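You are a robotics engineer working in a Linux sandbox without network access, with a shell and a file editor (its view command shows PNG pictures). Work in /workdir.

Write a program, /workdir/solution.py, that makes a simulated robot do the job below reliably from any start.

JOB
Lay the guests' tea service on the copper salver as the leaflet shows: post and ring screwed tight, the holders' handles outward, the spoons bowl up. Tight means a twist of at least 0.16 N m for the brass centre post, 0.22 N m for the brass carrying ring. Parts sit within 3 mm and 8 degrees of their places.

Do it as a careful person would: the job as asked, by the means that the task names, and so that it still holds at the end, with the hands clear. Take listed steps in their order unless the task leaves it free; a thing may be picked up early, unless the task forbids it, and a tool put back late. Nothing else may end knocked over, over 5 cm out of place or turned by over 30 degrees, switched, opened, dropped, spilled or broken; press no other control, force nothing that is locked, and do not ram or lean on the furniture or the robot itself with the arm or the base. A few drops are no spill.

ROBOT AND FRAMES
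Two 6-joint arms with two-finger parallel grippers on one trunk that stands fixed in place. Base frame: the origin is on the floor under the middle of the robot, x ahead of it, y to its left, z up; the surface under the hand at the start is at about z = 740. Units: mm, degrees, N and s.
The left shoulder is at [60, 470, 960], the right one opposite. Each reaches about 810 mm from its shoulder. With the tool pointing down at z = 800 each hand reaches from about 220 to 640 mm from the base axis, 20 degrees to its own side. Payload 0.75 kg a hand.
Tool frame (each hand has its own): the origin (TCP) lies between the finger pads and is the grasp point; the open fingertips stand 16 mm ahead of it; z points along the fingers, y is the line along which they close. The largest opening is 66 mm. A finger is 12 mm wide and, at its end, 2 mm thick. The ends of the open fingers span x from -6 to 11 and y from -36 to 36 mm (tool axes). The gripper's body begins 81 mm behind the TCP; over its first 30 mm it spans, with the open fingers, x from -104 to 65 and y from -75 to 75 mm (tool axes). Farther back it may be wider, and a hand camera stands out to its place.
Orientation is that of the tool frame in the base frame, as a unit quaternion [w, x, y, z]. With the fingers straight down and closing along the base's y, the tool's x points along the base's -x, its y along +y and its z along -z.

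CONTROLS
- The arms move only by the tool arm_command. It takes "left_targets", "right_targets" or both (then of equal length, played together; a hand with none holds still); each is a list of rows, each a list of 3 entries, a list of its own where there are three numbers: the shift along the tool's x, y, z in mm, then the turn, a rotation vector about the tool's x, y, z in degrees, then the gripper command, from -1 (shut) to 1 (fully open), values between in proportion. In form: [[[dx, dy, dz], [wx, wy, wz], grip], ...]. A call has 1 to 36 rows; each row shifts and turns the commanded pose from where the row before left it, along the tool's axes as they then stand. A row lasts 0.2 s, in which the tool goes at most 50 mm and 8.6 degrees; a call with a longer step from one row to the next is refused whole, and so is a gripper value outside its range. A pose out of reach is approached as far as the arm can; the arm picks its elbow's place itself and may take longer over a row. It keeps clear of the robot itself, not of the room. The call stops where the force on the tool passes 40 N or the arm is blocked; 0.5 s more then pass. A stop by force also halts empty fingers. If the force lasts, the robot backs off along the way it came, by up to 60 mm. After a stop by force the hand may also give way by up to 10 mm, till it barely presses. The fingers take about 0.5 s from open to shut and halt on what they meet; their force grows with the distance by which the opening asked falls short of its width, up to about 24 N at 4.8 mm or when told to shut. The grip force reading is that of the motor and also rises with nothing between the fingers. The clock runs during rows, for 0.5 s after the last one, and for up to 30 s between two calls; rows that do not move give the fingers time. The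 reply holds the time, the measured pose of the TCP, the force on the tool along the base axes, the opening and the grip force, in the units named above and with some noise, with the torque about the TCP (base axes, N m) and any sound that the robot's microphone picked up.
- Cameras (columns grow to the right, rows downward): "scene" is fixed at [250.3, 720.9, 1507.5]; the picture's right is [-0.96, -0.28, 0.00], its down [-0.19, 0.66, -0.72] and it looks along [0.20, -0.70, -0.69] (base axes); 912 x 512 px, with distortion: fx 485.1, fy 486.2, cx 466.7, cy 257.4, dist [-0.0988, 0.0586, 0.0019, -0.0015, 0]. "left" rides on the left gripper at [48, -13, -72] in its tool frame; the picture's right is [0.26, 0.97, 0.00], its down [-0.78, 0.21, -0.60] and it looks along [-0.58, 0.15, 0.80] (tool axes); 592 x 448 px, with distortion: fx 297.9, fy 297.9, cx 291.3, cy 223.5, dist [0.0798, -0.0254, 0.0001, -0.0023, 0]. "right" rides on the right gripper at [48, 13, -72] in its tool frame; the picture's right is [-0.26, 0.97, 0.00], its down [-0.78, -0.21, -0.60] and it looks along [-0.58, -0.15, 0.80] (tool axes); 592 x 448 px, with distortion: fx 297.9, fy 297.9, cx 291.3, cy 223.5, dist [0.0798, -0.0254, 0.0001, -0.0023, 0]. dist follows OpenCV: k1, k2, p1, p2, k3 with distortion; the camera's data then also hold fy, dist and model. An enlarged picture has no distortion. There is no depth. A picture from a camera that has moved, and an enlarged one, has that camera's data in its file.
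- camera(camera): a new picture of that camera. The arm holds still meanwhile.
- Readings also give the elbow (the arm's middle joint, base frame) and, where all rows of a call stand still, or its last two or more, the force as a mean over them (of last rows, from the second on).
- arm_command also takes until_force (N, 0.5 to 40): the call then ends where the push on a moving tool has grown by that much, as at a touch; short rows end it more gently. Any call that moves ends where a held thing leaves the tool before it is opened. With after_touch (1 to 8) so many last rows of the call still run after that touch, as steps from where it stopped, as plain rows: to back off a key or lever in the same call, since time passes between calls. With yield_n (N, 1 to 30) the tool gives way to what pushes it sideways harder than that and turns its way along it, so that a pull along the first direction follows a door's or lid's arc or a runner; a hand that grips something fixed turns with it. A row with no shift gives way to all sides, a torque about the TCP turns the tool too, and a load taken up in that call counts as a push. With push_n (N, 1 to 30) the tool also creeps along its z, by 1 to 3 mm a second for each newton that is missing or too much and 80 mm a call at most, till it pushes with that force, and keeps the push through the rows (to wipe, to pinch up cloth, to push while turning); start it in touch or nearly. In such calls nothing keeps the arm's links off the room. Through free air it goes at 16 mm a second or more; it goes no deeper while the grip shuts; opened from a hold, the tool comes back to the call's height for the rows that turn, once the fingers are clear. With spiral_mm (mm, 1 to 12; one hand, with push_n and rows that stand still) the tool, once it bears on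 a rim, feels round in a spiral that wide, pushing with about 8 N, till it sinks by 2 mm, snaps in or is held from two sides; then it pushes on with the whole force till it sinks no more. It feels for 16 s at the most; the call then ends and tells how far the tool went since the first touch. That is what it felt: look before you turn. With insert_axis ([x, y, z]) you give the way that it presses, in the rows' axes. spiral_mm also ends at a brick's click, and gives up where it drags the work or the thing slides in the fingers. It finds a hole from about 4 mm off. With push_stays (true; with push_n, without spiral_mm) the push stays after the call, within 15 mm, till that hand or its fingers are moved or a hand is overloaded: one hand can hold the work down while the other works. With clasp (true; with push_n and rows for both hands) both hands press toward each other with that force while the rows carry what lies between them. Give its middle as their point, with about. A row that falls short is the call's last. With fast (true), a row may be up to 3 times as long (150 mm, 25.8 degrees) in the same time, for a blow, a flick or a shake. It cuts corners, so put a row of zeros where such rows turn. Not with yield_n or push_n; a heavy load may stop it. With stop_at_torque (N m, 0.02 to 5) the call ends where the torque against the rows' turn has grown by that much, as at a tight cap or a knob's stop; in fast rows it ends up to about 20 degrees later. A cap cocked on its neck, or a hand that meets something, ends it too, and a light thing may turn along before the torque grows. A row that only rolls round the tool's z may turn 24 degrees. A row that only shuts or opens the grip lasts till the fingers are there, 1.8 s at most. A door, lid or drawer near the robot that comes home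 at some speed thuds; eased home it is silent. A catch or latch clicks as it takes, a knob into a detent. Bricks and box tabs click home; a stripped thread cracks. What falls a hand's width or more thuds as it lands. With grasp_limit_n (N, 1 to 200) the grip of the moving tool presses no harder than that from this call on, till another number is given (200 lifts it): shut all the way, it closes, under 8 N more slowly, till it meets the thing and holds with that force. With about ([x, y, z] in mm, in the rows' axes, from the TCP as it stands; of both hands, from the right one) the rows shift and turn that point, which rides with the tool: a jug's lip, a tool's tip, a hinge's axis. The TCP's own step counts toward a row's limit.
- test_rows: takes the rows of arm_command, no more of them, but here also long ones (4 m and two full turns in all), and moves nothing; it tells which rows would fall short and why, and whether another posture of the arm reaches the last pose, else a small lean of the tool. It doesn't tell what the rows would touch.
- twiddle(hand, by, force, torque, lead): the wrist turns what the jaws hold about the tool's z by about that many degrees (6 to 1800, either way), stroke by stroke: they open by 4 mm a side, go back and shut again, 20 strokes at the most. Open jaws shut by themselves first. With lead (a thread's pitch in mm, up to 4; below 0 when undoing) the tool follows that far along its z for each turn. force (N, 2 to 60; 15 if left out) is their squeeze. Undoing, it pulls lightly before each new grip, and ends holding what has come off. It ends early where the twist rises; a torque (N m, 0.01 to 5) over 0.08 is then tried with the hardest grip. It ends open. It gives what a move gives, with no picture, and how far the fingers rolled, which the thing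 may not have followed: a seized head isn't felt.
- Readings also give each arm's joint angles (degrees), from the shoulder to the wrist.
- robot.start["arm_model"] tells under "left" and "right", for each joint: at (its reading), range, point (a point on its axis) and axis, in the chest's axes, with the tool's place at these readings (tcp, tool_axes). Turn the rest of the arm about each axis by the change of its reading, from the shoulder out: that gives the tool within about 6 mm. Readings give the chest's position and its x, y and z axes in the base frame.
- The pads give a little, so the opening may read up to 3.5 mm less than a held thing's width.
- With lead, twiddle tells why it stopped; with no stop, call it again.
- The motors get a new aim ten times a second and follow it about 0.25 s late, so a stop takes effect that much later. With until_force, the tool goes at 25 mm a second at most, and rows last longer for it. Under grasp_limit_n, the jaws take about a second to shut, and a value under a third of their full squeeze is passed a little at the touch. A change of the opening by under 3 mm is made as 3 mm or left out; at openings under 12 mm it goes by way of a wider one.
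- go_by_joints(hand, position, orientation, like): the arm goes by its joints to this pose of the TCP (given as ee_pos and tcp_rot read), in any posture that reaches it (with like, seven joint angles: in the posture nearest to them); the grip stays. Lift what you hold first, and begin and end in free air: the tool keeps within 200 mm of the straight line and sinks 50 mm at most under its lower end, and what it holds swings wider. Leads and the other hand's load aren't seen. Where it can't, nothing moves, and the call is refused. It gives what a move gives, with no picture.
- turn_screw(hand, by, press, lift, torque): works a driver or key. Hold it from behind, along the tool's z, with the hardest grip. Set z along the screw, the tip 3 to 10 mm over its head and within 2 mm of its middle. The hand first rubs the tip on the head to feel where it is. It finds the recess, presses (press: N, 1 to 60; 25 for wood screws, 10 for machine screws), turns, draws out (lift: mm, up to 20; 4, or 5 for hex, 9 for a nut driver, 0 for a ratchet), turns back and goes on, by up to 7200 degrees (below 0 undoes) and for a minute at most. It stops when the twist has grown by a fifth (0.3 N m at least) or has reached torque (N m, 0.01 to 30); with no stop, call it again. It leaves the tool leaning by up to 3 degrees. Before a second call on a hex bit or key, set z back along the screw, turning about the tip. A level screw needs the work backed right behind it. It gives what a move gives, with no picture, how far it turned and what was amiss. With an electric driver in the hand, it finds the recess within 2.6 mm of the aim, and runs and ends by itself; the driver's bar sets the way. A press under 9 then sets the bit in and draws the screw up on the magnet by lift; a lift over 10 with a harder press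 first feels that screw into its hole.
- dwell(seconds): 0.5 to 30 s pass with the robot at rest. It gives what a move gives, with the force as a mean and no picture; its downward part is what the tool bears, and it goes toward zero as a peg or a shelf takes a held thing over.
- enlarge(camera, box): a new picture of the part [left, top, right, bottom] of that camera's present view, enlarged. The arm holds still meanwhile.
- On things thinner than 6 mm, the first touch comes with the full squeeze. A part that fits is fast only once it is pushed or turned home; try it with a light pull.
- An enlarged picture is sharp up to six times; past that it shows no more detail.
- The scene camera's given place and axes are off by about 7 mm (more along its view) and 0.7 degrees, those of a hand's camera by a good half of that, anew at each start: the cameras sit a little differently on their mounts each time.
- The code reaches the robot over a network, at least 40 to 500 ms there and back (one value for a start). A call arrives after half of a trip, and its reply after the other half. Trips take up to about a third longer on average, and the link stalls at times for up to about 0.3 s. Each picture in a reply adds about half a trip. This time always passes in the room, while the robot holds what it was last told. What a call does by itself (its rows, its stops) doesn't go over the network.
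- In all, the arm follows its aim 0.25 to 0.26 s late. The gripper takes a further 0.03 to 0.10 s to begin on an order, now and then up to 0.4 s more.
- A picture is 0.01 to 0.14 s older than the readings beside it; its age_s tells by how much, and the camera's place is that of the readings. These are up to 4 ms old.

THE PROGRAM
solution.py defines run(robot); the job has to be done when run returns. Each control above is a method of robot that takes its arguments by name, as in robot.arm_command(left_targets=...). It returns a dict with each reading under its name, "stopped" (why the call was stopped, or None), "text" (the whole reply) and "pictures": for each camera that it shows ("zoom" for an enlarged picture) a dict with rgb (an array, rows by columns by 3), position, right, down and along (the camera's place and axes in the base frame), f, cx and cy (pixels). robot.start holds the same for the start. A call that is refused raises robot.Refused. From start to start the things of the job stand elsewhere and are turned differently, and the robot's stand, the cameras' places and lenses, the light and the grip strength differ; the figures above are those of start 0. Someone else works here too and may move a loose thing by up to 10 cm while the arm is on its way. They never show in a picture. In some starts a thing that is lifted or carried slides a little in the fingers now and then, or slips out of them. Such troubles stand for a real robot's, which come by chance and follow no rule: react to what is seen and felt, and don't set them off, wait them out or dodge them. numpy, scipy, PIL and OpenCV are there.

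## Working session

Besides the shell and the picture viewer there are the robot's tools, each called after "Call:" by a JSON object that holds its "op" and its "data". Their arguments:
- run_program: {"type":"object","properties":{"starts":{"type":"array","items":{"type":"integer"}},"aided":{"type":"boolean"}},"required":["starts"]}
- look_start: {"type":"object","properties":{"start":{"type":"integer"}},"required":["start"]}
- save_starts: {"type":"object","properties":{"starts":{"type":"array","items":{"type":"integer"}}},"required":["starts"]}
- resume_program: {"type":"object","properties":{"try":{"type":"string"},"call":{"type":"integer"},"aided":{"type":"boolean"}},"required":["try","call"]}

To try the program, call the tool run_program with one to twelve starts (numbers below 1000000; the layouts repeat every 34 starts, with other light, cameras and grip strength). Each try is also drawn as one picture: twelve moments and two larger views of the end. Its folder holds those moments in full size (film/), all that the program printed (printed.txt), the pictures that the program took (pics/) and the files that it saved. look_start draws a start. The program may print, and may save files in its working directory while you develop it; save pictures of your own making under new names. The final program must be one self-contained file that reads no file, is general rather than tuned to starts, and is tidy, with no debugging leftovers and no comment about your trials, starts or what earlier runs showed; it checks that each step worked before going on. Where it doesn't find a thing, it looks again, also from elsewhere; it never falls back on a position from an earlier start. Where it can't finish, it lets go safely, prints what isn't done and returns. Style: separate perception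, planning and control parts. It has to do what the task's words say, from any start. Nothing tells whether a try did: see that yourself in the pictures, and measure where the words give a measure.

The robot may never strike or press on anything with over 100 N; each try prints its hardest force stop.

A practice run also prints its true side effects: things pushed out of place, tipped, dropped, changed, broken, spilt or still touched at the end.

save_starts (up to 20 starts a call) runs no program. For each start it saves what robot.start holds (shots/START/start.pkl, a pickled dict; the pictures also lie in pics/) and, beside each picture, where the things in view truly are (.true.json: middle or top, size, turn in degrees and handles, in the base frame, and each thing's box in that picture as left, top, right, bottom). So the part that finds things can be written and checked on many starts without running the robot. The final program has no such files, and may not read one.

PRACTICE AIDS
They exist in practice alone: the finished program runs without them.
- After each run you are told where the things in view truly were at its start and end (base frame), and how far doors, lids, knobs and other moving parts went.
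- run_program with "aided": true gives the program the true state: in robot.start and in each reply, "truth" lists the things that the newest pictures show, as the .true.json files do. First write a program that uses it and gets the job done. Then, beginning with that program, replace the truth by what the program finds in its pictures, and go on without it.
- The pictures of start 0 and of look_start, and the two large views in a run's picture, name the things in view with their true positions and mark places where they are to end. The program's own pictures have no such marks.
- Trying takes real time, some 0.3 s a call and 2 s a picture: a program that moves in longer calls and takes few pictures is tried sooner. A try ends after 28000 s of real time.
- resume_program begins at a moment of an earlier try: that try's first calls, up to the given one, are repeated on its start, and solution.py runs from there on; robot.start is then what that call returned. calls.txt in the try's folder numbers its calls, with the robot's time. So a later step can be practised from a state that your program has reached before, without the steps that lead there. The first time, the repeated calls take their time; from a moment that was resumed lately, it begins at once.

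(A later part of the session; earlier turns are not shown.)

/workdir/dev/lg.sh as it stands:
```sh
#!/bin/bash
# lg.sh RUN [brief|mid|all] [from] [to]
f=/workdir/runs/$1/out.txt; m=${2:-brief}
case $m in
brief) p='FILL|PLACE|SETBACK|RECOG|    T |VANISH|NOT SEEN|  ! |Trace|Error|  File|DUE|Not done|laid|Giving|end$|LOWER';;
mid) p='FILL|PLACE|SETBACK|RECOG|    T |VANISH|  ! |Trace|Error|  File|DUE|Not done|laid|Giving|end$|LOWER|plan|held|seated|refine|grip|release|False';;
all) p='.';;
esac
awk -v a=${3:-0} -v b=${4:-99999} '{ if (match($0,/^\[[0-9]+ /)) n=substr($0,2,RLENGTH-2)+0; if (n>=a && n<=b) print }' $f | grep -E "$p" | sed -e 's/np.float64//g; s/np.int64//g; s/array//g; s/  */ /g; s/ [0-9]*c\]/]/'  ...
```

```bash
cd /workdir; dev/lg.sh 027_start0 brief 0 340 | grep -v "    T " | tail -30;  dev/lg.sh 027_start0 mid 372 540
```

```text
 T holder [367. 262. 773.] t1 None 
 T dish [ 382. -136. 768.] t0 None 
 T lid [ 622. -251. 770.] t0 None 
 T lid [ 604. -326. 759.] t0 None 
 T lid [ 532. -328. 758.] t0 None 
 T lid [ 364. -249. 770.] t0 None 
 T glass [626. 380. 795.] t0 None 
 T glass [540. 381. 796.] t0 None 
 T glass [454. 381. 796.] t0 None 
 T glass [354. 370. 795.] t0 None 
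 T post [ 555. -133. 814.] t0 None 
 T ring [466. -98. 759.] t99 None
[49 96s] FILL post 0
[77 162s] LOWER short -2.2
[82 168s] PLACE post None off [-131. -112.7 -12.1] tilt 0.2 yaw -2
[82 168s] FILL post 0
[107 212s] LOWER short 5.1
[241 400s] ! arm_command stopped in row 1 (left hand): the held thing left the tool; the commanded pose is now the measured one ['stopped in row 1 (left hand): the held t
[241 400s] SETBACK the left arm was stopped: stopped in row 1 (left hand): the held thing left the tool; the commanded pose is now the measured one
[254 428s] PLACE post 0 off [-0.5 -0.7 1.1] tilt 0.1 yaw -0
[254 428s] RECOGNISE [-91.32 -97.58] [68.68 62.42] True 4 views; missing [] 
 T post [495. 64. 827.] t0 0
[254 428s] FILL post 0
[286 478s] SETBACK the post isn't where it was
[300 508s] PLACE post 0 off [-0.2 -0.6 0.2] tilt 0.7 yaw 0
[300 508s] RECOGNISE [-66.03 -84.47] [93.97 75.53] True 5 views; missing [] 
 T post [494. 66. 826.] t1 0
[300 508s] FILL post 0
[333 556s] PLACE post 0 off [-0.2 -0.1 -1.1] tilt 0.1 yaw -93
[333 556s] FILL dish 0
[372 612s] seated dish [498.8 63.2 844.2] t0.5 y-2 moved [ 0.1 -0.4 -0.3] sup 0.75 [[326.0, 429.0]]
[372 612s] PLACE dish 0 off [0.7 0.2 0.2] tilt 0.5 yaw 0
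[372 612s] FILL ring 0
[372 612s] plan ('ring', '[440.2 -95.8 762.9] t98.9 y85', 'right', (20.1), ([346.53, -76.07, 763.04]))
[373 632s] grip ((302), 'w', (40.2), ([467.16, -98.24, 770.06]), ([ 0.16, -0.02, -0.99]))
[376 641s] refine ring [440.2 -96.5 762.6] t99.0 y85 moved [ 0. -0.7 -0.3] sup 0.84 [[146.0, 170.0]]
[376 641s] grip ((302), 'w', (40.2), ([467.19, -98.74, 769.67]), ([ 0.16, -0.01, -0.99]))
[379 644s] refine ring [440.1 -96.4 762.8] t98.9 y85 moved [-0.1 0.2 0.2] sup 0.81 [[168.0, 204.0]]
[383 650s] grip 0 gap 39.8 24.7
[385 652s] held ring change [ 0. -0.1 -0.4 1.2 2.1 1.4] foot [-28.5 -0.8 3.4] [437.7 -96.9 772.3] t96.9 y84 sup 0.78 [[158.0, 199.0]] gap 39.8
[385 652s] release (None, '[346.5 -76.1 763. ] t99.0 y60', ([ 0.1 , -0.08, -0.99]))
[389 659s] held ring change [ 0.2 -0.2 -0.3 -0.9 -0.1 -0.2] foot [-28.4 -0.9 3.1] [345.1 -79.4 774.6] t98.9 y60 sup 0.78 [[159.0, 200.0]] gap 39.8
[389 659s] release (None, '[346.5 -76.1 763. ] t99.0 y60', ([ 0.11, -0.07, -0.99]))
[401 674s] LOWER short -1.0
[403 676s] grip 56.2 gap 55.7 0.0
[405 678s] grip 56.2 gap 55.8 0.1
[406 678s] refine ring [345.7 -75.8 762.5] t99.0 y62 moved [ 0.2 -0.1 0.3] sup 0.84 [[147.0, 171.0]]
[406 678s] PLACE ring None off [-122.8 -156.9 -146.1] tilt 99.0 yaw 64
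[406 678s] FILL ring 0
[406 678s] plan ('ring', '[345.7 -75.8 762.5] t99.0 y62', 'right', (15.3), ([360.04, -14.84, 752. ]))
[406 678s] grip ((375), 'w', (40.2), ([380.52, -94.67, 769.84]), ([-0.71, 0.38, -0.59]))
[410 694s] refine ring [343.4 -74. 763. ] t99.2 y61 moved [-2.4 1.8 0.6] sup 0.76 [[136.0, 176.0]]
[410 694s] grip ((375), 'w', (40.2), ([377.97, -93.28, 770.22]), ([-0.71, 0.39, -0.58]))
[413 698s] refine ring [344.5 -74.5 763.1] t99.1 y61 moved [ 1.1 -0.5 0.1] sup 0.74 [[155.0, 204.0]]
[421 709s] grip 0 gap 39.8 24.0
[423 710s] held ring change [ 0.6 0.2 -1.4 0.7 0.5 0.8] foot [-16.5 -0.7 35.6] [344.9 -76.4 770.8] t98.7 y60 sup 0.75 [[150.0, 195.0]] gap 39.8
[423 710s] release (None, '[360. -14.8 752. ] t0.0 y-150', ([-0.34, 0.61, -0.71]))
[427 722s] held ring change [-0.3 -0.8 1. -0.9 -0.1 -0.3] foot [-16.9 -0.9 36.5] [359.1 -14.7 762. ] t0.9 y-150 sup 0.76 [[156.0, 202.0]] gap 39.8
[427 722s] release (None, '[360. -14.8 752. ] t0.0 y-150', ([-0.36, 0.61, -0.71]))
[439 738s] LOWER short -0.9
[441 740s] grip 56.2 gap 55.8 0.1
[443 742s] grip 56.2 gap 55.8 0.1
[444 742s] refine ring [358.6 -15.8 749.7] t0.7 y-148 moved [-0.3 0.3 -1.5] sup 0.75 [[140.0, 181.0]]
[444 742s] PLACE ring None off [-136.5 -85.2 -128.3] tilt 0.7 yaw -145
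[444 742s] FILL ring 0
[444 742s] plan ('ring', '[358.6 -15.8 749.7] t0.7 y-148', 'left', (7.6), None)
[446 751s] grip ((11), 'w', (6.6), ([357.65, -15.58, 805.54]), ([-0.06, -0.05, -1. ]))
[449 758s] refine ring [357.9 -17.7 746.6] t1.4 y-148 moved [-0.7 -1.9 -3.1] sup 0.75 [[105.0, 137.0]]
[449 758s] grip ((11), 'w', (6.6), ([356.6 , -18.96, 802.44]), ([-0.06, -0.03, -1. ]))
[452 761s] refine ring [357.9 -17.4 747.5] t1.8 y-148 moved [0. 0.2 0.9] sup 0.76 [[123.0, 159.0]]
[456 767s] grip 0 gap 4.5 24.7
[458 769s] held ring change [ 0. 0.5 -1.8 2.1 1.3 1.5] foot [ 7. -1.5 53.3] [358.7 -16.8 763.3] t3.4 y-150 sup 0.74 [[78.0, 102.0]] gap 4.5
[458 769s] release (None, '[359.8 -74.7 752. ] t0.0 y-90', ([ 0.04, -0.11, -0.99]))
[462 777s] held ring change [ 0.3 0.3 0.5 0.3 -0.8 0.1] foot [ 6.6 -1.5 53.9] [360.8 -75.5 765.5] t1.0 y-90 sup 0.78 [[84.0, 103.0]] gap 4.5
[462 777s] release (None, '[359.8 -74.7 752. ] t0.0 y-90', ([ 0.05, -0.1 , -0.99]))
[467 783s] LOWER short -3.8
[469 786s] grip 30.6 gap 30.2 0.1
[471 789s] grip 40 gap 40.2 0.0
[472 789s] refine ring [359.8 -73.1 746.5] t0.9 y-87 moved [ 0.5 0.3 -2.8] sup 0.79 [[110.0, 135.0]]
[472 789s] PLACE ring None off [-132.4 -143. -131.5] tilt 0.9 yaw -85
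[472 789s] FILL ring 0
[472 789s] plan ('ring', '[359.8 -73.1 746.5] t0.9 y-87', 'right', (11.6), ([360.18, -14.71, 752. ]))
[474 804s] grip ((49), 'w', (6.6), ([360.12, -72.95, 802.34]), ([-0.01, 0.01, -1. ]))
[477 811s] refine ring [359.5 -69.5 746.5] t1.5 y-87 moved [-0.2 3.7 -0.1] sup 0.71 [[100.0, 137.0]]
[477 811s] grip ((49), 'w', (6.6), ([359.44, -66.97, 802.22]), ([-0. , -0.03, -1. ]))
[480 814s] refine ring [359.1 -69.8 746.8] t2.2 y-87 moved [-0.3 -0.4 0.4] sup 0.76 [[119.0, 153.0]]
[486 823s] grip 0 gap 4.2 24.4
[488 824s] held ring change [ 1.8 -1.4 -0.4 -3.1 -0.6 -0.3] foot [ 2.7 2. 55.6] [356.2 -72.3 756.7] t3.5 y-86 sup 0.76 [[84.0, 107.0]] gap 4.2
[488 824s] release (None, '[360.2 -14.7 752. ] t0.0 y0', ([ 0.01, 0.06, -1. ]))
[492 833s] held ring change [ 0.7 -0.1 -2.6 0.1 0.4 1.6] foot [ 3.7 1.9 53. ] [359.8 -16.1 765. ] t0.3 y-1 sup 0.71 [[79.0, 107.0]] gap 4.2
[492 833s] release (None, '[360.2 -14.7 752. ] t0.0 y0', ([ 0. , 0.06, -1. ]))
[504 848s] LOWER short -2.5
[506 850s] grip 30.6 gap 31.0 0.0
[508 853s] grip 40 gap 40.2 0.1
[509 853s] refine ring [359. -15.5 751.8] t0.2 y3 moved [0.7 0.2 2.3] sup 0.71 [[95.0, 130.0]]
[509 853s] PLACE ring None off [-135.9 -85.2 -126.2] tilt 0.2 yaw 5
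[509 853s] FILL ring 0
[509 853s] plan ('ring', '[359. -15.5 751.8] t0.2 y3', 'left', (7.7), None)
[511 863s] grip ((11), 'w', (6.6), ([359.47, -15.67, 807.66]), ([ 0.09, 0.01, -1. ]))
[514 870s] refine ring [359.2 -15.4 752. ] t0.2 y3 moved [0.2 0.1 0.2] sup 0.65 [[94.0, 142.0]]
[514 870s] grip ((11), 'w', (6.6), ([359.68, -15.23, 807.85]), ([ 0.09, 0. , -1. ]))
[517 873s] refine ring [359.5 -15.3 751.9] t0.2 y2 moved [ 0.3 0.1 -0.1] sup 0.65 [[107.0, 160.0]]
[521 880s] grip 0 gap 6.1 24.2
[523 881s] held ring change [ 1.5 0.2 -0.5 -0.1 -1.7 0.4] foot [ 5.2 0.7 55.5] [359.4 -14.1 762.1] t1.8 y3 sup 0.66 [[84.0, 124.0]] gap 6.1
[523 881s] release (None, '[360. -14.7 752. ] t0.0 y0', ([ 0.06, -0.01, -1. ]))
[531 892s] LOWER short 0.2
[533 895s] grip 30.6 gap 30.1 0.0
[535 899s] grip 40 gap 40.2 0.0
[536 899s] refine ring [360.4 -15.2 752. ] t0.1 y0 moved [ 0.4 -0.1 -0.7] sup 0.75 [[109.0, 142.0]]
[536 899s] PLACE ring None off [-134.4 -84.9 -126. ] tilt 0.1 yaw 3
[536 899s] FILL ring 0
[536 899s] plan ('ring', '[360.4 -15.2 752. ] t0.1 y0', 'left', (7.6), None)
[536 899s] grip ((11), 'w', (6.6), ([360.9 , -15.15, 807.87]), ([ 0.09, 0. , -1. ]))
[540 905s] refine ring [360.3 -15.3 752. ] t0.1 y1 moved [-0.1 -0.1 -0.1] sup 0.73 [[104.0, 140.0]]
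[540 905s] grip ((11), 'w', (6.6), ([360.76, -15.2 , 807.82]), ([ 0.09, -0. , -1. ]))
```

```bash
cd /workdir; W=200 dev/lg.sh 027_start0 all 95 135 | head -70; echo ...;  W=200 dev/lg.sh 027_start0 all 212 243
```

```text
[97 200s] locate left True mat [485.16 67.56 -0.43 -0.43 -0.47 0.08] trim [-0.12 -0.25 -0.65 0. -0.06 -0.08] tool [483. 69. 866.]
[97 200s] held post change [-0.5 0.1 0.6 0.1 0.3 0. ] foot [ 0.4 -0.3 79.6] [482.8 69.1 786.2] t0.6 y-23 sup 0.67 [[209.0, 307.0]] gap 27.0
[97 200s] release (0, '[484.7 67.1 764. ] t0.0 y-23', ([ 0. , -0.01, -1. ]))
[103 208s] settle 5 err [-0.03 -0.38 0.59]
[104 209s] dip err [-0.43 0.94 -3.51] F [-2.4, 3.1, 2.7]
[105 210s] slide 22.0 err [0.25 0.48 7.66] [0.04 0.68 0.12] F [-9.0, 8.7, 9.0]
[106 211s] slide 22.0 err [0.53 0.23 7.73] [0.07 0.69 0.1 ] F [-12.7, 12.1, 7.0]
[107 212s] slide 22.0 err [ 0.66 -0.21 7.61] [-0.31 0.53 0.03] F [9.1, -7.3, 4.1]
[107 212s] LOWER short 5.1
[108 214s] twist 22 -0.01 roll 91 [484.79 66.73 848.69] F [-8.3, 7.7, 4.6] 27.0
[109 215s] twist 22 0.02 roll 113 [484.95 66.56 848.69] F [-9.7, 7.6, 6.1] 27.0
[110 216s] twist 22 0.03 roll 135 [485.3 66.49 848.64] F [4.7, -4.6, 12.4] 27.0
[111 218s] twist 22 0.01 roll 156 [485.25 66.27 848.6 ] F [-8.2, 7.3, 4.7] 27.0
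[112 219s] twist 10 0.06 roll 166 [485.44 66.12 848.46] F [-12.3, 11.9, 4.3] 27.0
[114 221s] grip 56.0 gap 56.2 0.1
[116 225s] locate left True mat [485.25 67.46 -0.43 -1.27 -1.07 -0.03] trim [-0.55 0.83 0.29 -0.06 -0.05 -0.04] tool [484. 67. 846.]
[116 225s] seated post [483.5 66.7 767.5] t0.1 y-119 moved [-1.7 0.9 -1.4] sup 0.73 [[231.0, 311.0]]
[117 227s] slide 22.0 err [-0.47 0.53 -4.23] [ 0.21 -0.21 0.12] F [6.0, -5.0, -1.3]
[118 228s] settle 1 err [0.71 0.06 1.44]
[119 229s] grip 0 gap 27.2 23.5
[120 231s] twist 22 0.01 roll -143 [484.63 65.94 847.34] F [-2.1, 1.0, 7.5] 27.2
[121 232s] twist 22 0.05 roll -122 [484.29 65.94 847.2 ] F [5.3, -5.5, 12.7] 27.2
[122 234s] twist 22 0.06 roll -100 [484. 65.86 847.25] F [4.7, -3.6, -3.8] 27.2
[123 235s] twist 22 0.04 roll -78 [483.82 66.07 847.08] F [7.5, -8.4, -0.2] 27.2
[124 237s] twist 22 0.01 roll -56 [483.67 66.38 847.05] F [12.4, -11.9, 1.5] 27.2
[125 238s] twist 22 0.07 roll -35 [482.72 67.54 847.11] F [-11.3, 11.2, -10.8] 27.4
[126 239s] twist 22 0.01 roll -13 [482.86 67.75 846.9 ] F [-1.1, -0.6, -3.3] 27.2
[127 241s] twist 22 0.04 roll 9 [483.05 67.88 846.74] F [4.9, -6.4, -1.4] 27.2
[128 242s] twist 22 0.02 roll 31 [482.55 68.37 846.93] F [-4.8, 5.3, -8.3] 27.2
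[129 244s] twist 22 0.02 roll 52 [482.98 68.35 846.8 ] F [2.5, -2.0, -3.3] 27.2
[130 245s] twist 22 0.07 roll 74 [482.94 68.28 846.71] F [3.2, -2.7, -6.1] 27.2
[131 247s] twist 22 -0.01 roll 95 [483.47 68.45 846.26] F [5.8, -6.7, 11.5] 27.2
[132 248s] twist 22 0.05 roll 117 [483.58 68.18 846.03] F [-1.5, 1.7, 7.9] 27.2
[133 249s] twist 22 0.05 roll 138 [483.7 67.97 846.05] F [-7.2, 6.8, 5.2] 27.2
[134 251s] twist 22 0.03 roll 160 [483.7 67.92 845.81] F [6.9, -6.7, 12.8] 27.2
...
[212 361s] twist 22 0.0 roll -101 [485.61 64.98 844.96] F [-3.4, 3.6, -4.3] 27.0
[213 362s] twist 22 0.01 roll -79 [485.75 64.83 844.77] F [4.2, -3.8, -1.5] 27.0
[214 364s] twist 22 0.03 roll -57 [486.16 64.49 844.66] F [9.7, -8.8, -2.2] 27.0
[215 365s] twist 22 0.04 roll -36 [485.95 64.72 844.71] F [-7.5, 7.1, -10.6] 27.0
[216 366s] twist 22 0.03 roll -14 [485.99 64.96 844.58] F [-7.6, 7.1, -9.0] 27.0
[217 368s] twist 22 0.0 roll 7 [486.37 65.28 844.29] F [8.5, -7.5, -1.1] 27.0
[218 369s] twist 22 0.05 roll 29 [486.64 65.3 844.06] F [10.4, -10.4, -1.0] 27.0
[219 371s] twist 22 0.03 roll 50 [486.84 65.38 844. ] F [9.1, -8.4, 0.6] 27.0
[220 372s] twist 22 0.05 roll 71 [487.06 65.04 844.1 ] F [4.4, -3.0, -3.8] 27.0
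[221 374s] twist 22 0.07 roll 93 [487. 65.17 843.94] F [9.6, -9.0, 2.4] 27.0
[222 375s] twist 22 0.09 roll 115 [486.95 65.13 843.87] F [13.4, -12.0, -0.2] 27.0
[223 376s] twist 22 0.03 roll 136 [486.93 65. 843.83] F [0.7, -1.5, -3.8] 27.0
[224 378s] twist 22 0.04 roll 158 [485.61 65.96 843.83] F [-0.9, 1.2, -7.5] 27.0
[225 379s] twist 8 0.03 roll 166 [485.94 65.96 843.63] F [-1.8, 2.0, 7.1] 27.0
[227 381s] grip 56.0 gap 56.2 0.0
[229 385s] locate left True mat [485.43 67.34 -0.45 -0.15 -1.38 -0.51] trim [-0.26 0.76 -0.4 -0.04 -0.05 -0.15] tool [485. 66. 845.]
[229 385s] seated post [484.7 66.4 763. ] t0.3 y-119 moved [ 0. -1.7 0.3] sup 0.8 [[232.0, 288.0]]
[230 387s] slide 22.0 err [-0.41 -0.06 -2.32] [ 0.09 0.07 -0.49] F [9.0, -7.6, 0.0]
[231 388s] settle 1 err [-0.31 0.11 -0.93]
[232 390s] grip 0 gap 27.0 24.6
[233 391s] twist 22 0.2 roll -145 [485.42 65.89 840.04] F [-3.8, 4.9, 6.7] 27.0
[234 392s] twist 5 0.25 roll -141 [485.71 65.71 839.99] F [-8.6, 7.9, 5.4] 27.0
[235 393s] twist 5 0.3 roll -138 [485.68 65.75 839.97] F [-8.8, 7.5, 4.4] 27.0
[236 394s] twist 5 0.22 roll -135 [486.03 64.73 839.95] F [-0.2, -0.2, 7.5] 27.2
[237 395s] twist 5 0.22 roll -132 [485.92 64.46 839.95] F [-8.5, 8.0, 4.0] 27.2
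[238 396s] twist 5 0.07 roll -127 [485.84 63.2 839.75] F [-3.6, 1.7, 8.8] 27.0
[239 397s] twist 22 0.03 roll -105 [482.4 58.51 839.27] F [-5.8, 4.0, 4.0] 25.3
[240 398s] twist 22 0.19 roll -85 [479.32 54.75 838.91] F [-6.8, 5.0, 6.6] 21.8
[241 400s] ! arm_command stopped in row 1 (left hand): the held thing left the tool; the commanded pose is now the measured one ['stopped in row 1 (left hand): the held thing left the tool; the comman
[241 400s] SETBACK the left arm was stopped: stopped in row 1 (left hand): the held thing left the tool; the commanded pose is now the measured one
Setback: the left arm was stopped: stopped in row 1 (left hand): the held thing left the tool; the commanded pose is now the measured one.
[243 403s] slide 70.0 err [ 0.94 2.51 -2.91] [ 2.42 -0.49 0.06] F [9.3, -6.9, 0.8]
```

```bash
cd /workdir; W=200 dev/lg.sh 027_start0 all 241 335 | grep -v "twist 22 0.0" | head -90; cat src/b_models.py | sed -n 1,400p | grep -n -A14 "^POST\|^RING" | head -70
```

```text
[241 400s] ! arm_command stopped in row 1 (left hand): the held thing left the tool; the commanded pose is now the measured one ['stopped in row 1 (left hand): the held thing left the tool; the comman
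[241 400s] SETBACK the left arm was stopped: stopped in row 1 (left hand): the held thing left the tool; the commanded pose is now the measured one
Setback: the left arm was stopped: stopped in row 1 (left hand): the held thing left the tool; the commanded pose is now the measured one.
[243 403s] slide 70.0 err [ 0.94 2.51 -2.91] [ 2.42 -0.49 0.06] F [9.3, -6.9, 0.8]
[244 405s] grip 43.6 gap 43.5 0.1
[247 410s] locate left True mat [485.44 67.34 -0.45 9.72 -3.42 -0.53] trim [-0.07 -0.14 0.28 -0.06 0.06 0.11] tool [466. 121. 922.]
[249 413s] locate left True mat [485.45 67.34 -0.46 9.83 -3.19 -0.53] trim [-0.58 -0.21 0.12 0.05 -0.06 0.05] tool [367. 73. 925.]
[252 425s] locate right True mat [485.52 67.41 -0.44 9.87 -2.29 -0.51] trim [-0.05 0.15 -0.44 0.02 0.1 0.14] tool [425. -20. 915.]
[254 428s] locate right True mat [485.51 67.4 -0.44 9.86 -2.27 -0.52] trim [-0.04 -0.02 -0.73 0.02 -0.08 0.04] tool [504. -51. 915.]
[254 428s] seated post [494.7 64.3 765.1] t0.1 y-1 moved [-0.6 -0.8 1.1] sup 0.68 [[126.0, 188.0], [112.0, 166.0], [145.0, 186.0], [43.0, 80.0]]
[254 428s] PLACE post 0 off [-0.5 -0.7 1.1] tilt 0.1 yaw -0
[254 428s] RECOGNISE [-91.32 -97.58] [68.68 62.42] True 4 views; missing [] 
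 T post [495. 64. 827.] t0 0
[254 428s] checkpoint 254
[254 428s] FILL post 0
[254 428s] plan ('post', '[494.7 64.3 765.1] t0.1 y-1', 'left', (3.5), None)
[255 436s] grip ((12), 'w', (27.6), ([494.86, 64.42, 843.1 ]), ([-0., -0., -1.]))
[258 443s] locate left True mat [485.5 67.41 -0.44 9.82 -2.24 -0.52] trim [ 0.73 -0.41 -0.51 0.12 -0.04 -0.04] tool [495. 66. 922.]
[258 443s] seated post [495.1 65.1 763.8] t0.3 y-1 moved [ 0.4 0.8 -1.3] sup 0.68 [[125.0, 181.0]]
[258 443s] grip ((12), 'w', (27.6), ([495.16, 64.71, 841.82]), ([-0. , 0.01, -1. ]))
[259 445s] slide 70.0 err [-0.33 0.99 -0.85] [-3. -0.15 0.1 ] F [-2.8, 3.1, -2.9]
[260 447s] slide 70.0 err [ 1.74 -0.98 8.07] [-0.77 -0.26 -0. ] F [-4.0, 3.1, 0.4]
[261 447s] locate left True mat [485.47 67.44 -0.43 9.79 -2.17 -0.52] trim [ 0.59 -0.08 -0.38 0.11 -0.1 0.02] tool [497. 63. 873.]
[261 447s] seated post [494.8 64.8 762.2] t0.1 y-1 moved [-0.3 -0.5 -1.7] sup 0.76 [[179.0, 230.0]]
[269 459s] settle 8 err [-0.51 1.15 -3.75]
[270 461s] slide 22.0 err [0.61 0.36 0.53] [-0.06 0.02 0.22] F [5.0, -5.2, -0.3]
[270 461s] settle 0 err [0.61 0.36 0.53]
[271 462s] grip 0 gap 27.4 23.7
[272 464s] twist 22 0.29 roll 113 [495.65 64.86 839.67] F [4.6, -4.6, 10.5] 27.0
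[273 464s] twist 5 0.3 roll 116 [495.72 64.86 839.65] F [4.1, -3.4, 11.6] 27.0
[274 465s] twist 5 0.36 roll 119 [495.99 64.89 839.18] F [4.2, -3.4, 10.5] 27.2
[275 466s] twist 5 0.26 roll 122 [496.47 65.06 839.04] F [3.4, -3.1, 9.7] 27.0
[276 467s] twist 5 0.21 roll 126 [496.89 65.1 838.69] F [3.2, -3.2, 8.6] 27.2
[277 468s] twist 5 0.18 roll 129 [497.45 65.13 838.46] F [3.2, -3.7, 9.3] 27.0
[278 469s] twist 5 0.2 roll 133 [497.96 64.87 838.21] F [4.1, -3.8, 10.7] 27.0
[279 470s] twist 5 0.24 roll 137 [498.65 64.71 838.15] F [-11.7, 9.0, 3.2] 27.0
[280 470s] twist 5 0.25 roll 140 [499.14 64.68 837.64] F [2.8, -4.0, 9.2] 27.0
[281 471s] twist 5 0.02 roll 145 [500.23 64.61 837.45] F [5.8, -5.5, 8.7] 27.0
[282 472s] twist 21 0.11 roll 165 [502.13 62.5 837.43] F [1.3, -2.0, 5.3] 25.0
[284 474s] grip 56.0 gap 55.8 0.1
[286 478s] locate left True mat [485.55 67.38 -0.44 7.69 -1.93 -1.06] trim [-0.48 1.08 -0.15 -0.01 -0.02 -0.14] tool [500. 61. 840.]
[286 478s] seated post [495.9 63.1 760.4] t1.7 y-122 moved [-4.7 1.2 1.5] sup 0.49 [[161.0, 324.0]]
[286 478s] SETBACK the post isn't where it was
Setback: the post isn't where it was.
[287 481s] slide 70.0 err [ 0.31 -0.59 7.25] [ 0.87 3.25 -0.18] F [2.0, -2.0, 0.3]
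[288 482s] grip 43.6 gap 43.8 0.0
[291 487s] locate left True mat [485.54 67.42 -0.44 8.09 -1.97 -1.08] trim [ 0.57 0.53 0.11 -0. 0.05 0.11] tool [498. 109. 939.]
[293 490s] locate left True mat [485.52 67.4 -0.44 8.21 -1.88 -1.09] trim [ 0.32 -0.13 -0.49 0.08 0.04 -0.01] tool [451. 42. 925.]
[295 492s] locate left True mat [485.53 67.38 -0.44 8.31 -1.72 -1.12] trim [-0. -0.25 0.58 0.01 -0.03 0.04] tool [390. 139. 915.]
[298 504s] locate right True mat [485.62 67.49 -0.42 8.35 -1.54 -1.12] trim [-0.46 0.84 -0.75 0.03 -0.12 0.03] tool [502. -45. 934.]
[300 508s] locate right True mat [485.65 67.53 -0.42 8.38 -1.35 -1.12] trim [ 0.08 0.67 -0.37 0.01 -0.13 -0.02] tool [433. -64. 922.]
[300 508s] seated post [494.2 66.1 764.2] t0.7 y-2 moved [0.2 0. 0.2] sup 0.77 [[111.0, 145.0], [157.0, 196.0], [58.0, 68.0], [53.0, 81.0], [128.0, 162.0]]
[300 508s] PLACE post 0 off [-0.2 -0.6 0.2] tilt 0.7 yaw 0
[300 508s] RECOGNISE [-66.03 -84.47] [93.97 75.53] True 5 views; missing [] 
 T post [494. 66. 826.] t1 0
[300 508s] checkpoint 300
[300 508s] FILL post 0
[300 508s] plan ('post', '[494.2 66.1 764.2] t0.7 y-2', 'left', (2.8), None)
[301 514s] grip ((12), 'w', (27.6), ([493.69, 65.33, 842.19]), ([ 0.01, 0.01, -1. ]))
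[304 521s] locate left True mat [485.66 67.48 -0.42 8.39 -1.3 -1.11] trim [ 0.3 -0.18 -0.49 0.05 -0.08 -0.17] tool [494. 64. 925.]
[304 521s] seated post [493.8 65.8 762.3] t0.2 y-2 moved [-0.4 -0.3 -1.9] sup 0.8 [[130.0, 159.0]]
[304 521s] grip ((12), 'w', (27.6), ([494.09, 65.94, 840.33]), ([-0., -0., -1.]))
[305 523s] slide 70.0 err [ 1.09 -0.01 3.61] [-2.44 -0.55 -0.2 ] F [-4.4, 2.5, -1.7]
[306 525s] slide 70.0 err [-0.22 1.05 -3.76] [ 0.22 0. -0.2 ] F [-1.1, 0.4, -1.9]
[307 525s] locate left True mat [485.67 67.44 -0.42 8.41 -1.24 -1.11] trim [ 0.11 -0.29 -0.67 0.02 -0.05 -0.08] tool [494. 67. 860.]
[307 525s] seated post [494. 65.8 762.8] t0.1 y-2 moved [ 0.1 -0. 0.5] sup 0.75 [[204.0, 268.0]]
[307 525s] settle 0 err [-0.23 1.11 -3.98]
[308 528s] slide 22.0 err [1.06 0.26 3.59] [-0.18 0.04 -0.13] F [0.4, -0.5, 0.7]
[318 540s] settle 10 err [ 1.48 -0.32 2.51]
[319 541s] grip 0 gap 27.4 23.6
[320 543s] twist 22 0.34 roll 98 [494.38 63.11 842.96] F [1.3, -2.3, 6.5] 27.4
[321 543s] twist 5 0.31 roll 101 [494.42 62.99 842.62] F [2.2, -3.9, 9.4] 27.4
[322 544s] twist 5 0.3 roll 105 [494.37 62.87 842.22] F [2.7, -3.1, 8.4] 27.4
[323 545s] twist 5 0.29 roll 108 [494.39 62.82 842.12] F [-11.5, 10.6, 5.4] 27.4
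[324 546s] twist 5 0.15 roll 112 [494.49 62.93 841.97] F [0.7, 0.3, 7.2] 27.0
[325 547s] twist 22 0.19 roll 133 [496.86 64.12 840.57] F [4.0, -4.0, 8.5] 27.4
[326 548s] twist 5 0.22 roll 136 [497.42 64.09 840.15] F [-0.9, 0.6, 10.1] 27.0
[327 549s] twist 5 0.35 roll 139 [497.79 64.28 840.1 ] F [-10.1, 9.0, 4.1] 27.0
[328 550s] twist 5 0.38 roll 142 [498.32 64.29 839.85] F [3.9, -4.6, 9.4] 27.0
[330 552s] grip 43.6 gap 44.2 0.1
[331 555s] slide 70.0 err [ 0.72 -0.41 0.9 ] [-2.27 2.97 -0.01] F [5.5, -4.9, 0.5]
[332 556s] grip 43.6 gap 44.2 0.0
[333 556s] locate left True mat [485.68 67.43 -0.42 11.91 -4.1 -2.29] trim [-0.36 0.19 0.05 -0.03 -0.03 -0.01] tool [498. 63. 921.]
[333 556s] seated post [497.3 63.1 762.9] t0.1 y-96 moved [-4.2 1.7 3.6] sup 0.77 [[124.0, 157.0]]
[333 556s] PLACE post 0 off [-0.2 -0.1 -1.1] tilt 0.1 yaw -93
[333 556s] checkpoint 333
[333 556s] FILL dish 0
[333 556s] plan ('dish', '[ 382. -136.3 751.4] t0.2 y5', 'left', (0.6), None)
[333 556s] grip ((5), 'w', (18), ([ 381.35, -134.4 , 786.69]), ([ 0.19, -0.54, -0.82]))
312:POST, DISH, RING, HOLDER = make_post(), make_dish(), make_ring(), make_holder()
313-GLASS, LID, SPOON = make_glass(), make_lid(), make_spoon()
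314-# The leaflet: where the things of each kind go in the salver's frame, in the order of its steps.
315-LAYOUT = {POST: shift(z=[12]), DISH: shift(z=[92]), RING: shift(z=[126]), HOLDER: SEATS, GLASS: SEATS @ shift(z=13),
316-          LID: SEATS @ shift(z=93.2), SPOON: TUBES}
317-KINDS = tuple(LAYOUT)
318-TIGHT = {POST: 0.16, RING: 0.22}        # N m
319-THREAD_DEPTH = 5.0                      # from where a thread takes hold to where it is home
320-GLASS_BAND = carry(turn(Z, circle(40)), [28.0, 0, 83.8])
321-HANDLE_EDGES = np.array([(x, y, 40, 1, 0, 0, 1) for x in np.arange(30, 48) for y in (-2.4, 2.4)])
```

```bash
cd /workdir; W=170 dev/lg.sh 027_start0 all 635 712 | cut -c1-150| awk 'NR<22 || NR%2==0' | head -64; sed -n '/^def make_post/,/^def make_holder/p' src/b_models.py
```

```text
[635 1044s] locate left True mat [485.36 67.39 -0.4 13.13 -3.71 -2.18] trim [-0.42 -0.19 -0.04 -0.04 -0.04 0.15] tool [358. 179. 818.]
[635 1044s] held ring change [-0.8 0.5 0.7 0.6 1. 0.8] foot [ 4.6 0.1 56.1] [358.7 179.1 761.6] t1.0 y-0 sup 0.73 [[94.0, 124.0]] gap 6.1
[635 1044s] release (0, '[498.5 63.6 878. ] t0.0 y132', ([ 0.07, -0.07, -1. ]))
[639 1053s] locate left True mat [485.38 67.38 -0.4 13.13 -3.74 -2.19] trim [ 0.44 0.54 0.33 0.01 0.04 -0.11] tool [496. 65. 959.]
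[639 1053s] held ring change [ 1. -0.1 -0.7 0.5 -1.2 2.9] foot [ 4.3 -0.3 55.5] [497.7 63.6 903. ] t2.9 y130 sup 0.77 [[90.0, 113.0]] gap 6.1
[639 1053s] release (0, '[498.5 63.6 878. ] t0.0 y132', ([ 0.06, -0.04, -1. ]))
[644 1060s] settle 4 err [ 1.44 -1.2 15.76]
[645 1062s] dip err [-0.43 0.82 -4.74] F [-4.4, 4.0, -0.1]
[646 1064s] slide 22.0 err [0.25 0.31 6.64] [-0.29 -1.17 0.29] F [-8.4, 7.4, 6.0]
[647 1064s] slide 22.0 err [-0.39 0.92 6.3 ] [-0.27 -0.77 0.27] F [-5.7, 5.8, 6.5]
[648 1066s] slide 22.0 err [ 1.02 -0.13 6.35] [-0.29 -1.77 0.29] F [1.3, -2.2, 10.3]
[648 1066s] LOWER short 3.8
[649 1067s] twist 22 0.04 roll 24 [498.22 63.84 937.25] F [-1.5, 1.9, 7.3] 6.2
[650 1068s] twist 22 0.07 roll 47 [498.12 63.89 937.32] F [-8.6, 7.5, 2.3] 6.2
[651 1070s] twist 22 0.04 roll 69 [498.77 63.68 937.17] F [1.8, -1.9, 10.8] 6.2
[652 1071s] twist 22 0.08 roll 90 [498.71 63.71 936.97] F [-10.5, 7.8, 2.8] 6.2
[653 1073s] twist 22 0.03 roll 112 [498.92 63.56 936.35] F [-1.2, 0.0, 9.1] 6.2
[654 1074s] twist 22 -0.02 roll 135 [499.02 63.74 934.64] F [8.8, -7.1, 2.6] 5.9
[655 1076s] twist 22 0.04 roll 157 [500.04 63.38 933.41] F [-4.8, 3.8, 3.8] 5.4
[656 1077s] twist 9 0.04 roll 166 [499.77 63.06 931.59] F [-6.2, 3.5, 1.5] 4.3
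[658 1079s] grip 56.0 gap 55.8 0.1
[660 1082s] locate left True mat [485.42 67.35 -0.41 14.93 -3.95 -2.62] trim [ 0.63 0.9 0.19 -0.1 0.07 -0.12] tool [499. 63. 931.]
[661 1086s] slide 22.0 err [ 0.54 0.32 -4.72] [ 1.44 -5.46 -0.05] F [4.4, -3.0, -0.5]
[672 1101s] grip 0 gap 2.7 24.0
[674 1104s] twist 22 0.05 roll 28 [500.81 63.11 922.56] F [-9.4, 7.5, 2.9] 2.2
[676 1106s] twist 22 0.06 roll 72 [501.41 62.12 921.81] F [3.2, -1.8, 9.5] 2.2
[678 1110s] twist 22 0.06 roll 117 [501.34 62.06 920.72] F [-8.8, 5.8, 4.6] 2.1
[680 1112s] twist 22 0.05 roll 161 [501.4 62.55 920.32] F [-6.7, 6.7, 5.4] 1.9
[684 1118s] locate left True mat [485.44 67.33 -0.41 17.84 -4.21 -3.42] trim [ 0.32 0.73 0.37 -0.09 0.08 -0.03] tool [501. 62. 912.]
[685 1121s] slide 22.0 err [ 1.42 -0. 9.81] [ 2.56 -7.08 0.03] F [-4.7, 4.8, -0.1]
[696 1137s] grip 0 gap 6.2 24.5
[698 1139s] twist 22 0.05 roll 24 [504.28 61.88 938.01] F [-8.1, 8.0, 2.5] 6.2
[700 1142s] twist 22 0.07 roll 68 [502.37 62.13 937.83] F [-8.4, 6.0, -9.8] 6.2
[702 1145s] twist 22 0.09 roll 112 [503.27 62.47 936.3 ] F [-9.8, 7.6, 1.7] 6.2
[704 1148s] twist 22 0.08 roll 156 [507.62 61.95 935.04] F [-10.0, 7.0, 3.6] 6.2
[707 1152s] grip 56.0 gap 55.8 0.0
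[709 1154s] seated ring [522. 43.7 871.7] t19.7 y153 moved [ 1.8 4.3 -4.6] sup 0.46 [[71.0, 151.0]]
Setback: the ring isn't where it was.
[711 1158s] grip 40 gap 39.8 0.1
def make_post():
    profile = [(0, 0), (13.3, 0), (13.1, 11.6), (7.7, 11.6), (5.7, 19), (5.7, 66), (13.8, 66), (13.8, 80), (3.8, 80),
               (3.8, 123), (3, 124), (0, 124)]
    return Kind("post", 1, [Piece(profile)], [Site((0, 0, 73), 27.6, aside=0)], (0, 90))


def make_ring():
    angle = np.arange(14) * np.pi / 6
    hoop = Piece(np.column_stack([16.8 + 3.3 * np.cos(angle), 3.3 * np.sin(angle)]), shift(z=33) @ turn(X, np.pi / 2),
                 crease=np.pi)
    sites = [Site((0, 0, 49.8), 6.6, FLAT, 10, aside=1, spare=24)] + [
        Site((0, 0, 33), 40.2, (0, np.pi), depth, hold, aside=aside)
        for depth, hold, aside in ((12, 0.3, 3.5), (20, 0.7, 3.5), (3, 1.3, 3.5), (3, 1.3, 6))]
    return Kind("ring", 1, [Piece([(4, 2), (5.2, 0), (11, 0), (9, 12), (5, 16), (0, 16)]), hoop], sites, (0, 99), np.pi)


def make_dish():
    outside, tube = [(0, 0), (26, 0), (34, 7), (38, 22)], [(9, 1.2), (9, 34), (4.2, 34), (4.2, 1)]
    return Kind("dish", 1, [Piece(outside + [(36.7, 22), (33, 7.8), (25.7, 1.2)] + tube, crease=38 * DEG)],
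                [Site((0, 0, 27), 18, depth=8)], (0, 158))


def make_spoon():
    angle = np.linspace(-np.pi / 2, np.pi / 2, 11)
    bowl = Piece(np.column_stack([9.4 * np.cos(angle), 89.6 + 15.4 * np.sin(angle)]), np.diag([1, 0.25, 1, 1]), crease=np.pi)
    stem = [(4, 0), (4.5, 28), (2.2, 76)]
    lines = [line((sx * r0, sy * 1.1, z0), (sx * r1, sy * 1.1, z1), ((sx, 0, 0), (0, sy, 0)), False)
             for (r0, z0), (r1, z1) in zip(stem, stem[1:]) for sx in (1, -1) for sy in (1, -1)]
    sites = [Site((0, 0, 90), 4.8, FLAT, 10, spare=27), Site((0, 0, 92), 4.8, FLAT, 5, 1.0, spare=27),
             Site((0, 0, 90), 19, (0, np.pi), 1, 6.0)]
    return Kind("spoon", 4, [bowl], sites, (0, 90), np.pi,
                lines, [bowl, Piece(stem, np.diag([1, 0.3, 1, 1]))])


FLAT = (np.pi / 2, -np.pi / 2)      # the headings that pinch a thing in the x-z plane by its faces
STANDS = shift(144.6, -135.0 - 42.0 * np.arange(4))
SEATS = turn(Z, circle(4)) @ shift(80, 0, SALVER_FLOOR)
TUBES = turn(Z, circle(4) + np.pi / 4) @ shift(94, 0, SALVER_FLOOR) @ turn(Z, np.pi / 2)
MAT, SALVER = make_mat(), make_salver()
MAT_SKIN, SALVER_SKIN = (np.vstack([piece.skin(4.5) for piece in shape.pieces]) for shape in (MAT, SALVER))
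SALVER_SKIN = SALVER_SKIN[SALVER_SKIN[:, 2] > SALVER_FLOOR + 1]
SPOON_SPIN = 0.0        # the leaflet turns the hollow of each bowl along a radius of the salver
POST, DISH, RING, HOLDER = make_post(), make_dish(), make_ring(), make_holder()
GLASS, LID, SPOON = make_glass(), make_lid(), make_spoon()
# The leaflet: where the things of each kind go in the salver's frame, in the order of its steps.
LAYOUT = {POST: shift(z=[12]), DISH: shift(z=[92]), RING: shift(z=[126]), HOLDER: SEATS, GLASS: SEATS @ shift(z=13),
          LID: SEATS @ shift(z=93.2), SPOON: TUBES}
KINDS = tuple(LAYOUT)
TIGHT = {POST: 0.16, RING: 0.22}        # N m
THREAD_DEPTH = 5.0                      # from where a thread takes hold to where it is home
GLASS_BAND = carry(turn(Z, circle(40)), [28.0, 0, 83.8])
HANDLE_EDGES = np.array([(x, y, 40, 1, 0, 0, 1) for x in np.arange(30, 48) for y in (-2.4, 2.4)])
```

```bash
cd /workdir; W=170 dev/lg.sh 027_start4 mid 306 330 | head -24; for s in 7 15 23; do echo "== $s"; dev/lg.sh 027_start$s brief | grep -v "    T \| T " | uniq -f2 | cut -c1-130| head -70; done
```

```text
[306 566s] seated dish [482.7 224.2 843.5] t0.9 y1 moved [ 0.4 0.1 -1.3] sup 0.6 [[244.0, 404.0]]
[306 566s] PLACE dish 0 off [ 0.9 0.2 -0.5] tilt 0.9 yaw 0
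[306 566s] FILL ring 0
[306 566s] plan ('ring', '[469.6 33.6 763.1] t98.7 y-154', 'left', (15.7), ([425.12, 55.51, 763.04]))
[306 566s] grip ((381), 'w', (40.2), ([457.2 , 59.43, 771.8 ]), ([ 0.06, -0.14, -0.99]))
[309 588s] refine ring [469.8 33.6 762.8] t99.0 y-155 moved [ 0.2 0. -0.2] sup 0.71 [[124.0, 171.0]]
[309 588s] grip ((381), 'w', (40.2), ([457.75, 59.67, 771.48]), ([ 0.07, -0.14, -0.99]))
[312 592s] refine ring [469.6 33.7 763. ] t99.0 y-155 moved [-0.1 0.1 0.2] sup 0.67 [[141.0, 208.0]]
[314 596s] grip 0 gap 39.7 30.6
[316 597s] held ring change [-0.1 0.3 0.4 -0.3 -0.6 -0.4] foot [-26.2 0.7 14. ] [470.9 32.7 776. ] t99.9 y-155 sup 0.72 [[148.0, 201.0]] gap 39.7
[316 597s] release (None, '[425.1 55.5 763. ] t99.0 y-60', ([ 0.13, 0.07, -0.99]))
[320 607s] held ring change [-0.3 0. -0.5 0.7 2.1 -0.5] foot [-25.9 0.7 14.5] [424.6 55.6 772.6] t97.0 y-60 sup 0.66 [[136.0, 203.0]] gap 39.7
[320 607s] release (None, '[425.1 55.5 763. ] t99.0 y-60', ([ 0.15, 0.1 , -0.98]))
[322 610s] LOWER short -0.6
[324 612s] grip 56.2 gap 56.7 0.0
[326 615s] grip 56.2 gap 56.7 0.0
[327 615s] refine ring [426.1 55.4 761.8] t100.4 y-61 moved [ 1.6 -0.2 -0.4] sup 0.84 [[143.0, 166.0]]
[327 615s] PLACE ring None off [ -80.3 -179.9 -147.5] tilt 100.4 yaw -62
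[327 615s] FILL ring 0
[327 615s] plan None
[327 615s] plan None
[327 615s] SETBACK there is no ring to be had
[327 615s] FILL ring 0
[327 615s] plan None
== 7
[38 89s] PLACE spoon None off [ 5.5 -101.2 -4.5] tilt 7.0 yaw 45
[38 89s] PLACE spoon None off [ -24. -131.3 -4.8] tilt 6.9 yaw 46
[38 89s] PLACE spoon None off [ -53.8 -161. -5.4] tilt 5.4 yaw 45
[38 89s] PLACE spoon None off [ -82.9 -191.3 -5.4] tilt 6.6 yaw 45
[38 89s] RECOGNISE [-200. -445.] [262. 485.] False 17 views; missing [] 
[38 89s] FILL post 0
[61 149s] LOWER short -2.3
[66 155s] PLACE post None off [-131. -101.7 -12.1] tilt 0.1 yaw 16
[66 155s] FILL post 0
[95 211s] LOWER short 3.5
[207 376s] PLACE post 0 off [ 0.2 0.2 -2.1] tilt 0.4 yaw -156
[207 376s] FILL dish 0
[232 420s] LOWER short 0.6
[237 424s] PLACE dish 0 off [ 0.3 0.1 -0.3] tilt 0.7 yaw 0
[237 424s] FILL ring 0
[268 483s] LOWER short 0.2
[273 488s] PLACE ring None off [-129. -140.6 -126. ] tilt 0.3 yaw -119
[273 488s] FILL ring 0
[313 560s] LOWER short -0.7
[318 565s] PLACE ring None off [-127.7 -141. -126.1] tilt 0.3 yaw -0
[318 565s] FILL ring 0
[342 601s] LOWER short 4.2
[490 813s] PLACE ring 0 off [-0.2 0.1 -2.4] tilt 0.2 yaw 173
[490 813s] FILL holder 0
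[511 858s] LOWER short -0.7
[516 863s] PLACE holder None off [ 1. 0.4 -1.7] tilt 0.4 yaw 98
[516 863s] FILL holder 0
[543 908s] SETBACK the holder doesn't come to rest over its place
[555 928s] LOWER short -0.4
[559 933s] FILL holder 0
[584 976s] SETBACK the holder doesn't come to rest over its place
[600 1001s] LOWER short -0.6
[604 1006s] FILL holder 0
[629 1044s] SETBACK the holder doesn't come to rest over its place
[642 1065s] LOWER short -0.4
[646 1070s] FILL holder 0
[676 1122s] SETBACK the holder doesn't come to rest over its place
[689 1143s] LOWER short -1.3
[693 1148s] FILL holder 0
[717 1196s] SETBACK the holder doesn't come to rest over its place
[729 1220s] LOWER short 0.3
[733 1224s] FILL holder 0
[759 1278s] SETBACK the holder doesn't come to rest over its place
[776 1306s] LOWER short -0.3
[780 1311s] FILL holder 0
[807 1357s] SETBACK the holder doesn't come to rest over its place
[827 1387s] LOWER short -1.0
[831 1392s] FILL holder 0
[855 1439s] SETBACK the holder doesn't come to rest over its place
[864 1454s] LOWER short 0.8
[868 1459s] FILL holder 0
[896 1510s] SETBACK the holder doesn't come to rest over its place
[907 1529s] LOWER short -1.6
Not done: 4 x holder, 4 x glass, 4 x lid, 4 x spoon
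[913 1542s] end
== 15
[45 103s] PLACE spoon None off [ 5.4 -102.5 -5.2] tilt 8.0 yaw 45
[45 103s] PLACE spoon None off [ -24.9 -130.9 -5.3] tilt 5.2 yaw 48
[45 103s] PLACE spoon None off [ -54.8 -160.5 -5.3] tilt 5.1 yaw 47
[45 103s] PLACE spoon None off [ -84.8 -190.1 -4.3] tilt 7.0 yaw 43
[45 103s] RECOGNISE [-200. -445.] [262. 485.] False 20 views; missing ['glass'] 
[68 197s] RECOGNISE [-200. -445.] [262. 485.] False 30 views; missing [] 
[68 197s] FILL post 0
[89 240s] ! arm_command stopped in row 5 (right hand): the force on the tool passed its limit at 40 N (the readings are from after
[89 240s] SETBACK the right arm was stopped: stopped in row 5 (right hand): the force on the tool passed its limit at 40 N (the re
[107 268s] LOWER short -0.3
[111 274s] FILL post 0
[139 326s] LOWER short 4.3
[204 421s] SETBACK the post isn't where it was
[213 441s] PLACE post 0 off [ 0. -0.4 1.7] tilt 0.3 yaw -0
[213 441s] RECOGNISE [-61.77 -93.53] [98.23 66.47] True 3 views; missing [] 
[213 441s] FILL post 0
[303 574s] ! arm_command stopped in row 4 (left hand): the held thing left the tool; the commanded pose is now the measured one ['
[303 574s] SETBACK the left arm was stopped: stopped in row 4 (left hand): the held thing left the tool; the commanded pose is now
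[313 592s] PLACE post 0 off [-0.2 -0. 0.2] tilt 0.1 yaw 1
[313 592s] RECOGNISE [ -38.54 -110.41] [121.46 49.59] True 3 views; missing [] 
[313 592s] FILL post 0
[313 592s] SETBACK there is no post to be had
[313 592s] FILL post 0
[313 592s] SETBACK there is no post to be had
[313 592s] FILL post 0
[313 592s] SETBACK there is no post to be had
[313 592s] FILL post 0
[313 592s] SETBACK there is no post to be had
[313 592s] FILL post 0
[313 592s] SETBACK there is no post to be had
[313 592s] FILL post 0
[313 592s] SETBACK there is no post to be had
[313 592s] FILL post 0
[313 592s] SETBACK there is no post to be had
Not done: 1 x post, 1 x dish, 1 x ring, 4 x holder, 4 x glass, 4 x lid, 4 x spoon
[314 600s] end
== 23
[38 98s] PLACE spoon None off [ 4.6 -100.9 -4.8] tilt 6.6 yaw 44
[38 98s] PLACE spoon None off [ -24.9 -130.6 -5. ] tilt 5.8 yaw 44
[38 98s] PLACE spoon None off [ -54.5 -160.3 -5.1] tilt 6.2 yaw 45
[38 98s] PLACE spoon None off [ -84.3 -190. -4.7] tilt 5.8 yaw 43
[38 98s] RECOGNISE [-200. -445.] [262. 485.] False 16 views; missing [] 
[38 98s] FILL post 0
[69 170s] LOWER short 9.1
[72 175s] ! arm_command stopped in row 3 (right hand): the force on the tool passed its limit at 40 N (the readings are from after
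[72 175s] SETBACK the right arm was stopped: stopped in row 3 (right hand): the force on the tool passed its limit at 40 N (the re
[82 197s] LOWER short -0.4
[86 204s] FILL post 0
[133 298s] LOWER short -1.7
[138 304s] PLACE post None off [-133. -107.8 -12.1] tilt 0.3 yaw 64
[138 304s] FILL post 0
[185 390s] LOWER short -1.6
[190 398s] PLACE post None off [-130.3 -108.8 -12. ] tilt 0.1 yaw 46
[190 398s] FILL post 0
[236 480s] LOWER short -1.4
[241 488s] PLACE post None off [-131.7 -109.5 -12.1] tilt 0.1 yaw 45
[241 488s] FILL post 0
[285 571s] LOWER short -1.7
[290 578s] PLACE post None off [-130.7 -109.3 -12.2] tilt 0.3 yaw 56
[290 578s] FILL post 0
[336 662s] LOWER short -1.3
[341 669s] PLACE post None off [-130.6 -108.4 -12. ] tilt 0.1 yaw 46
[341 669s] FILL post 0
[369 721s] ! arm_command stopped in row 1 (left hand): the held thing left the tool; the commanded pose is now the measured one ['
[369 721s] SETBACK the left arm was stopped: stopped in row 1 (left hand): the held thing left the tool; the commanded pose is now
[372 728s] FILL post 0
[376 742s] SETBACK the post isn't where it was
[382 754s] RECOGNISE [-212.02 -191.49] [-52.02 -31.49] True 3 views; missing ['post']
[391 784s] RECOGNISE [-282.02 -261.49] [17.98 38.51] True 7 views; missing [] 
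[391 784s] FILL post 0
[391 784s] SETBACK there is no post to be had
[391 784s] FILL post 0
[391 784s] SETBACK there is no post to be had
Not done: 1 x post, 1 x dish, 1 x ring, 4 x holder, 4 x glass, 4 x lid, 4 x spoon
[392 793s] end
```

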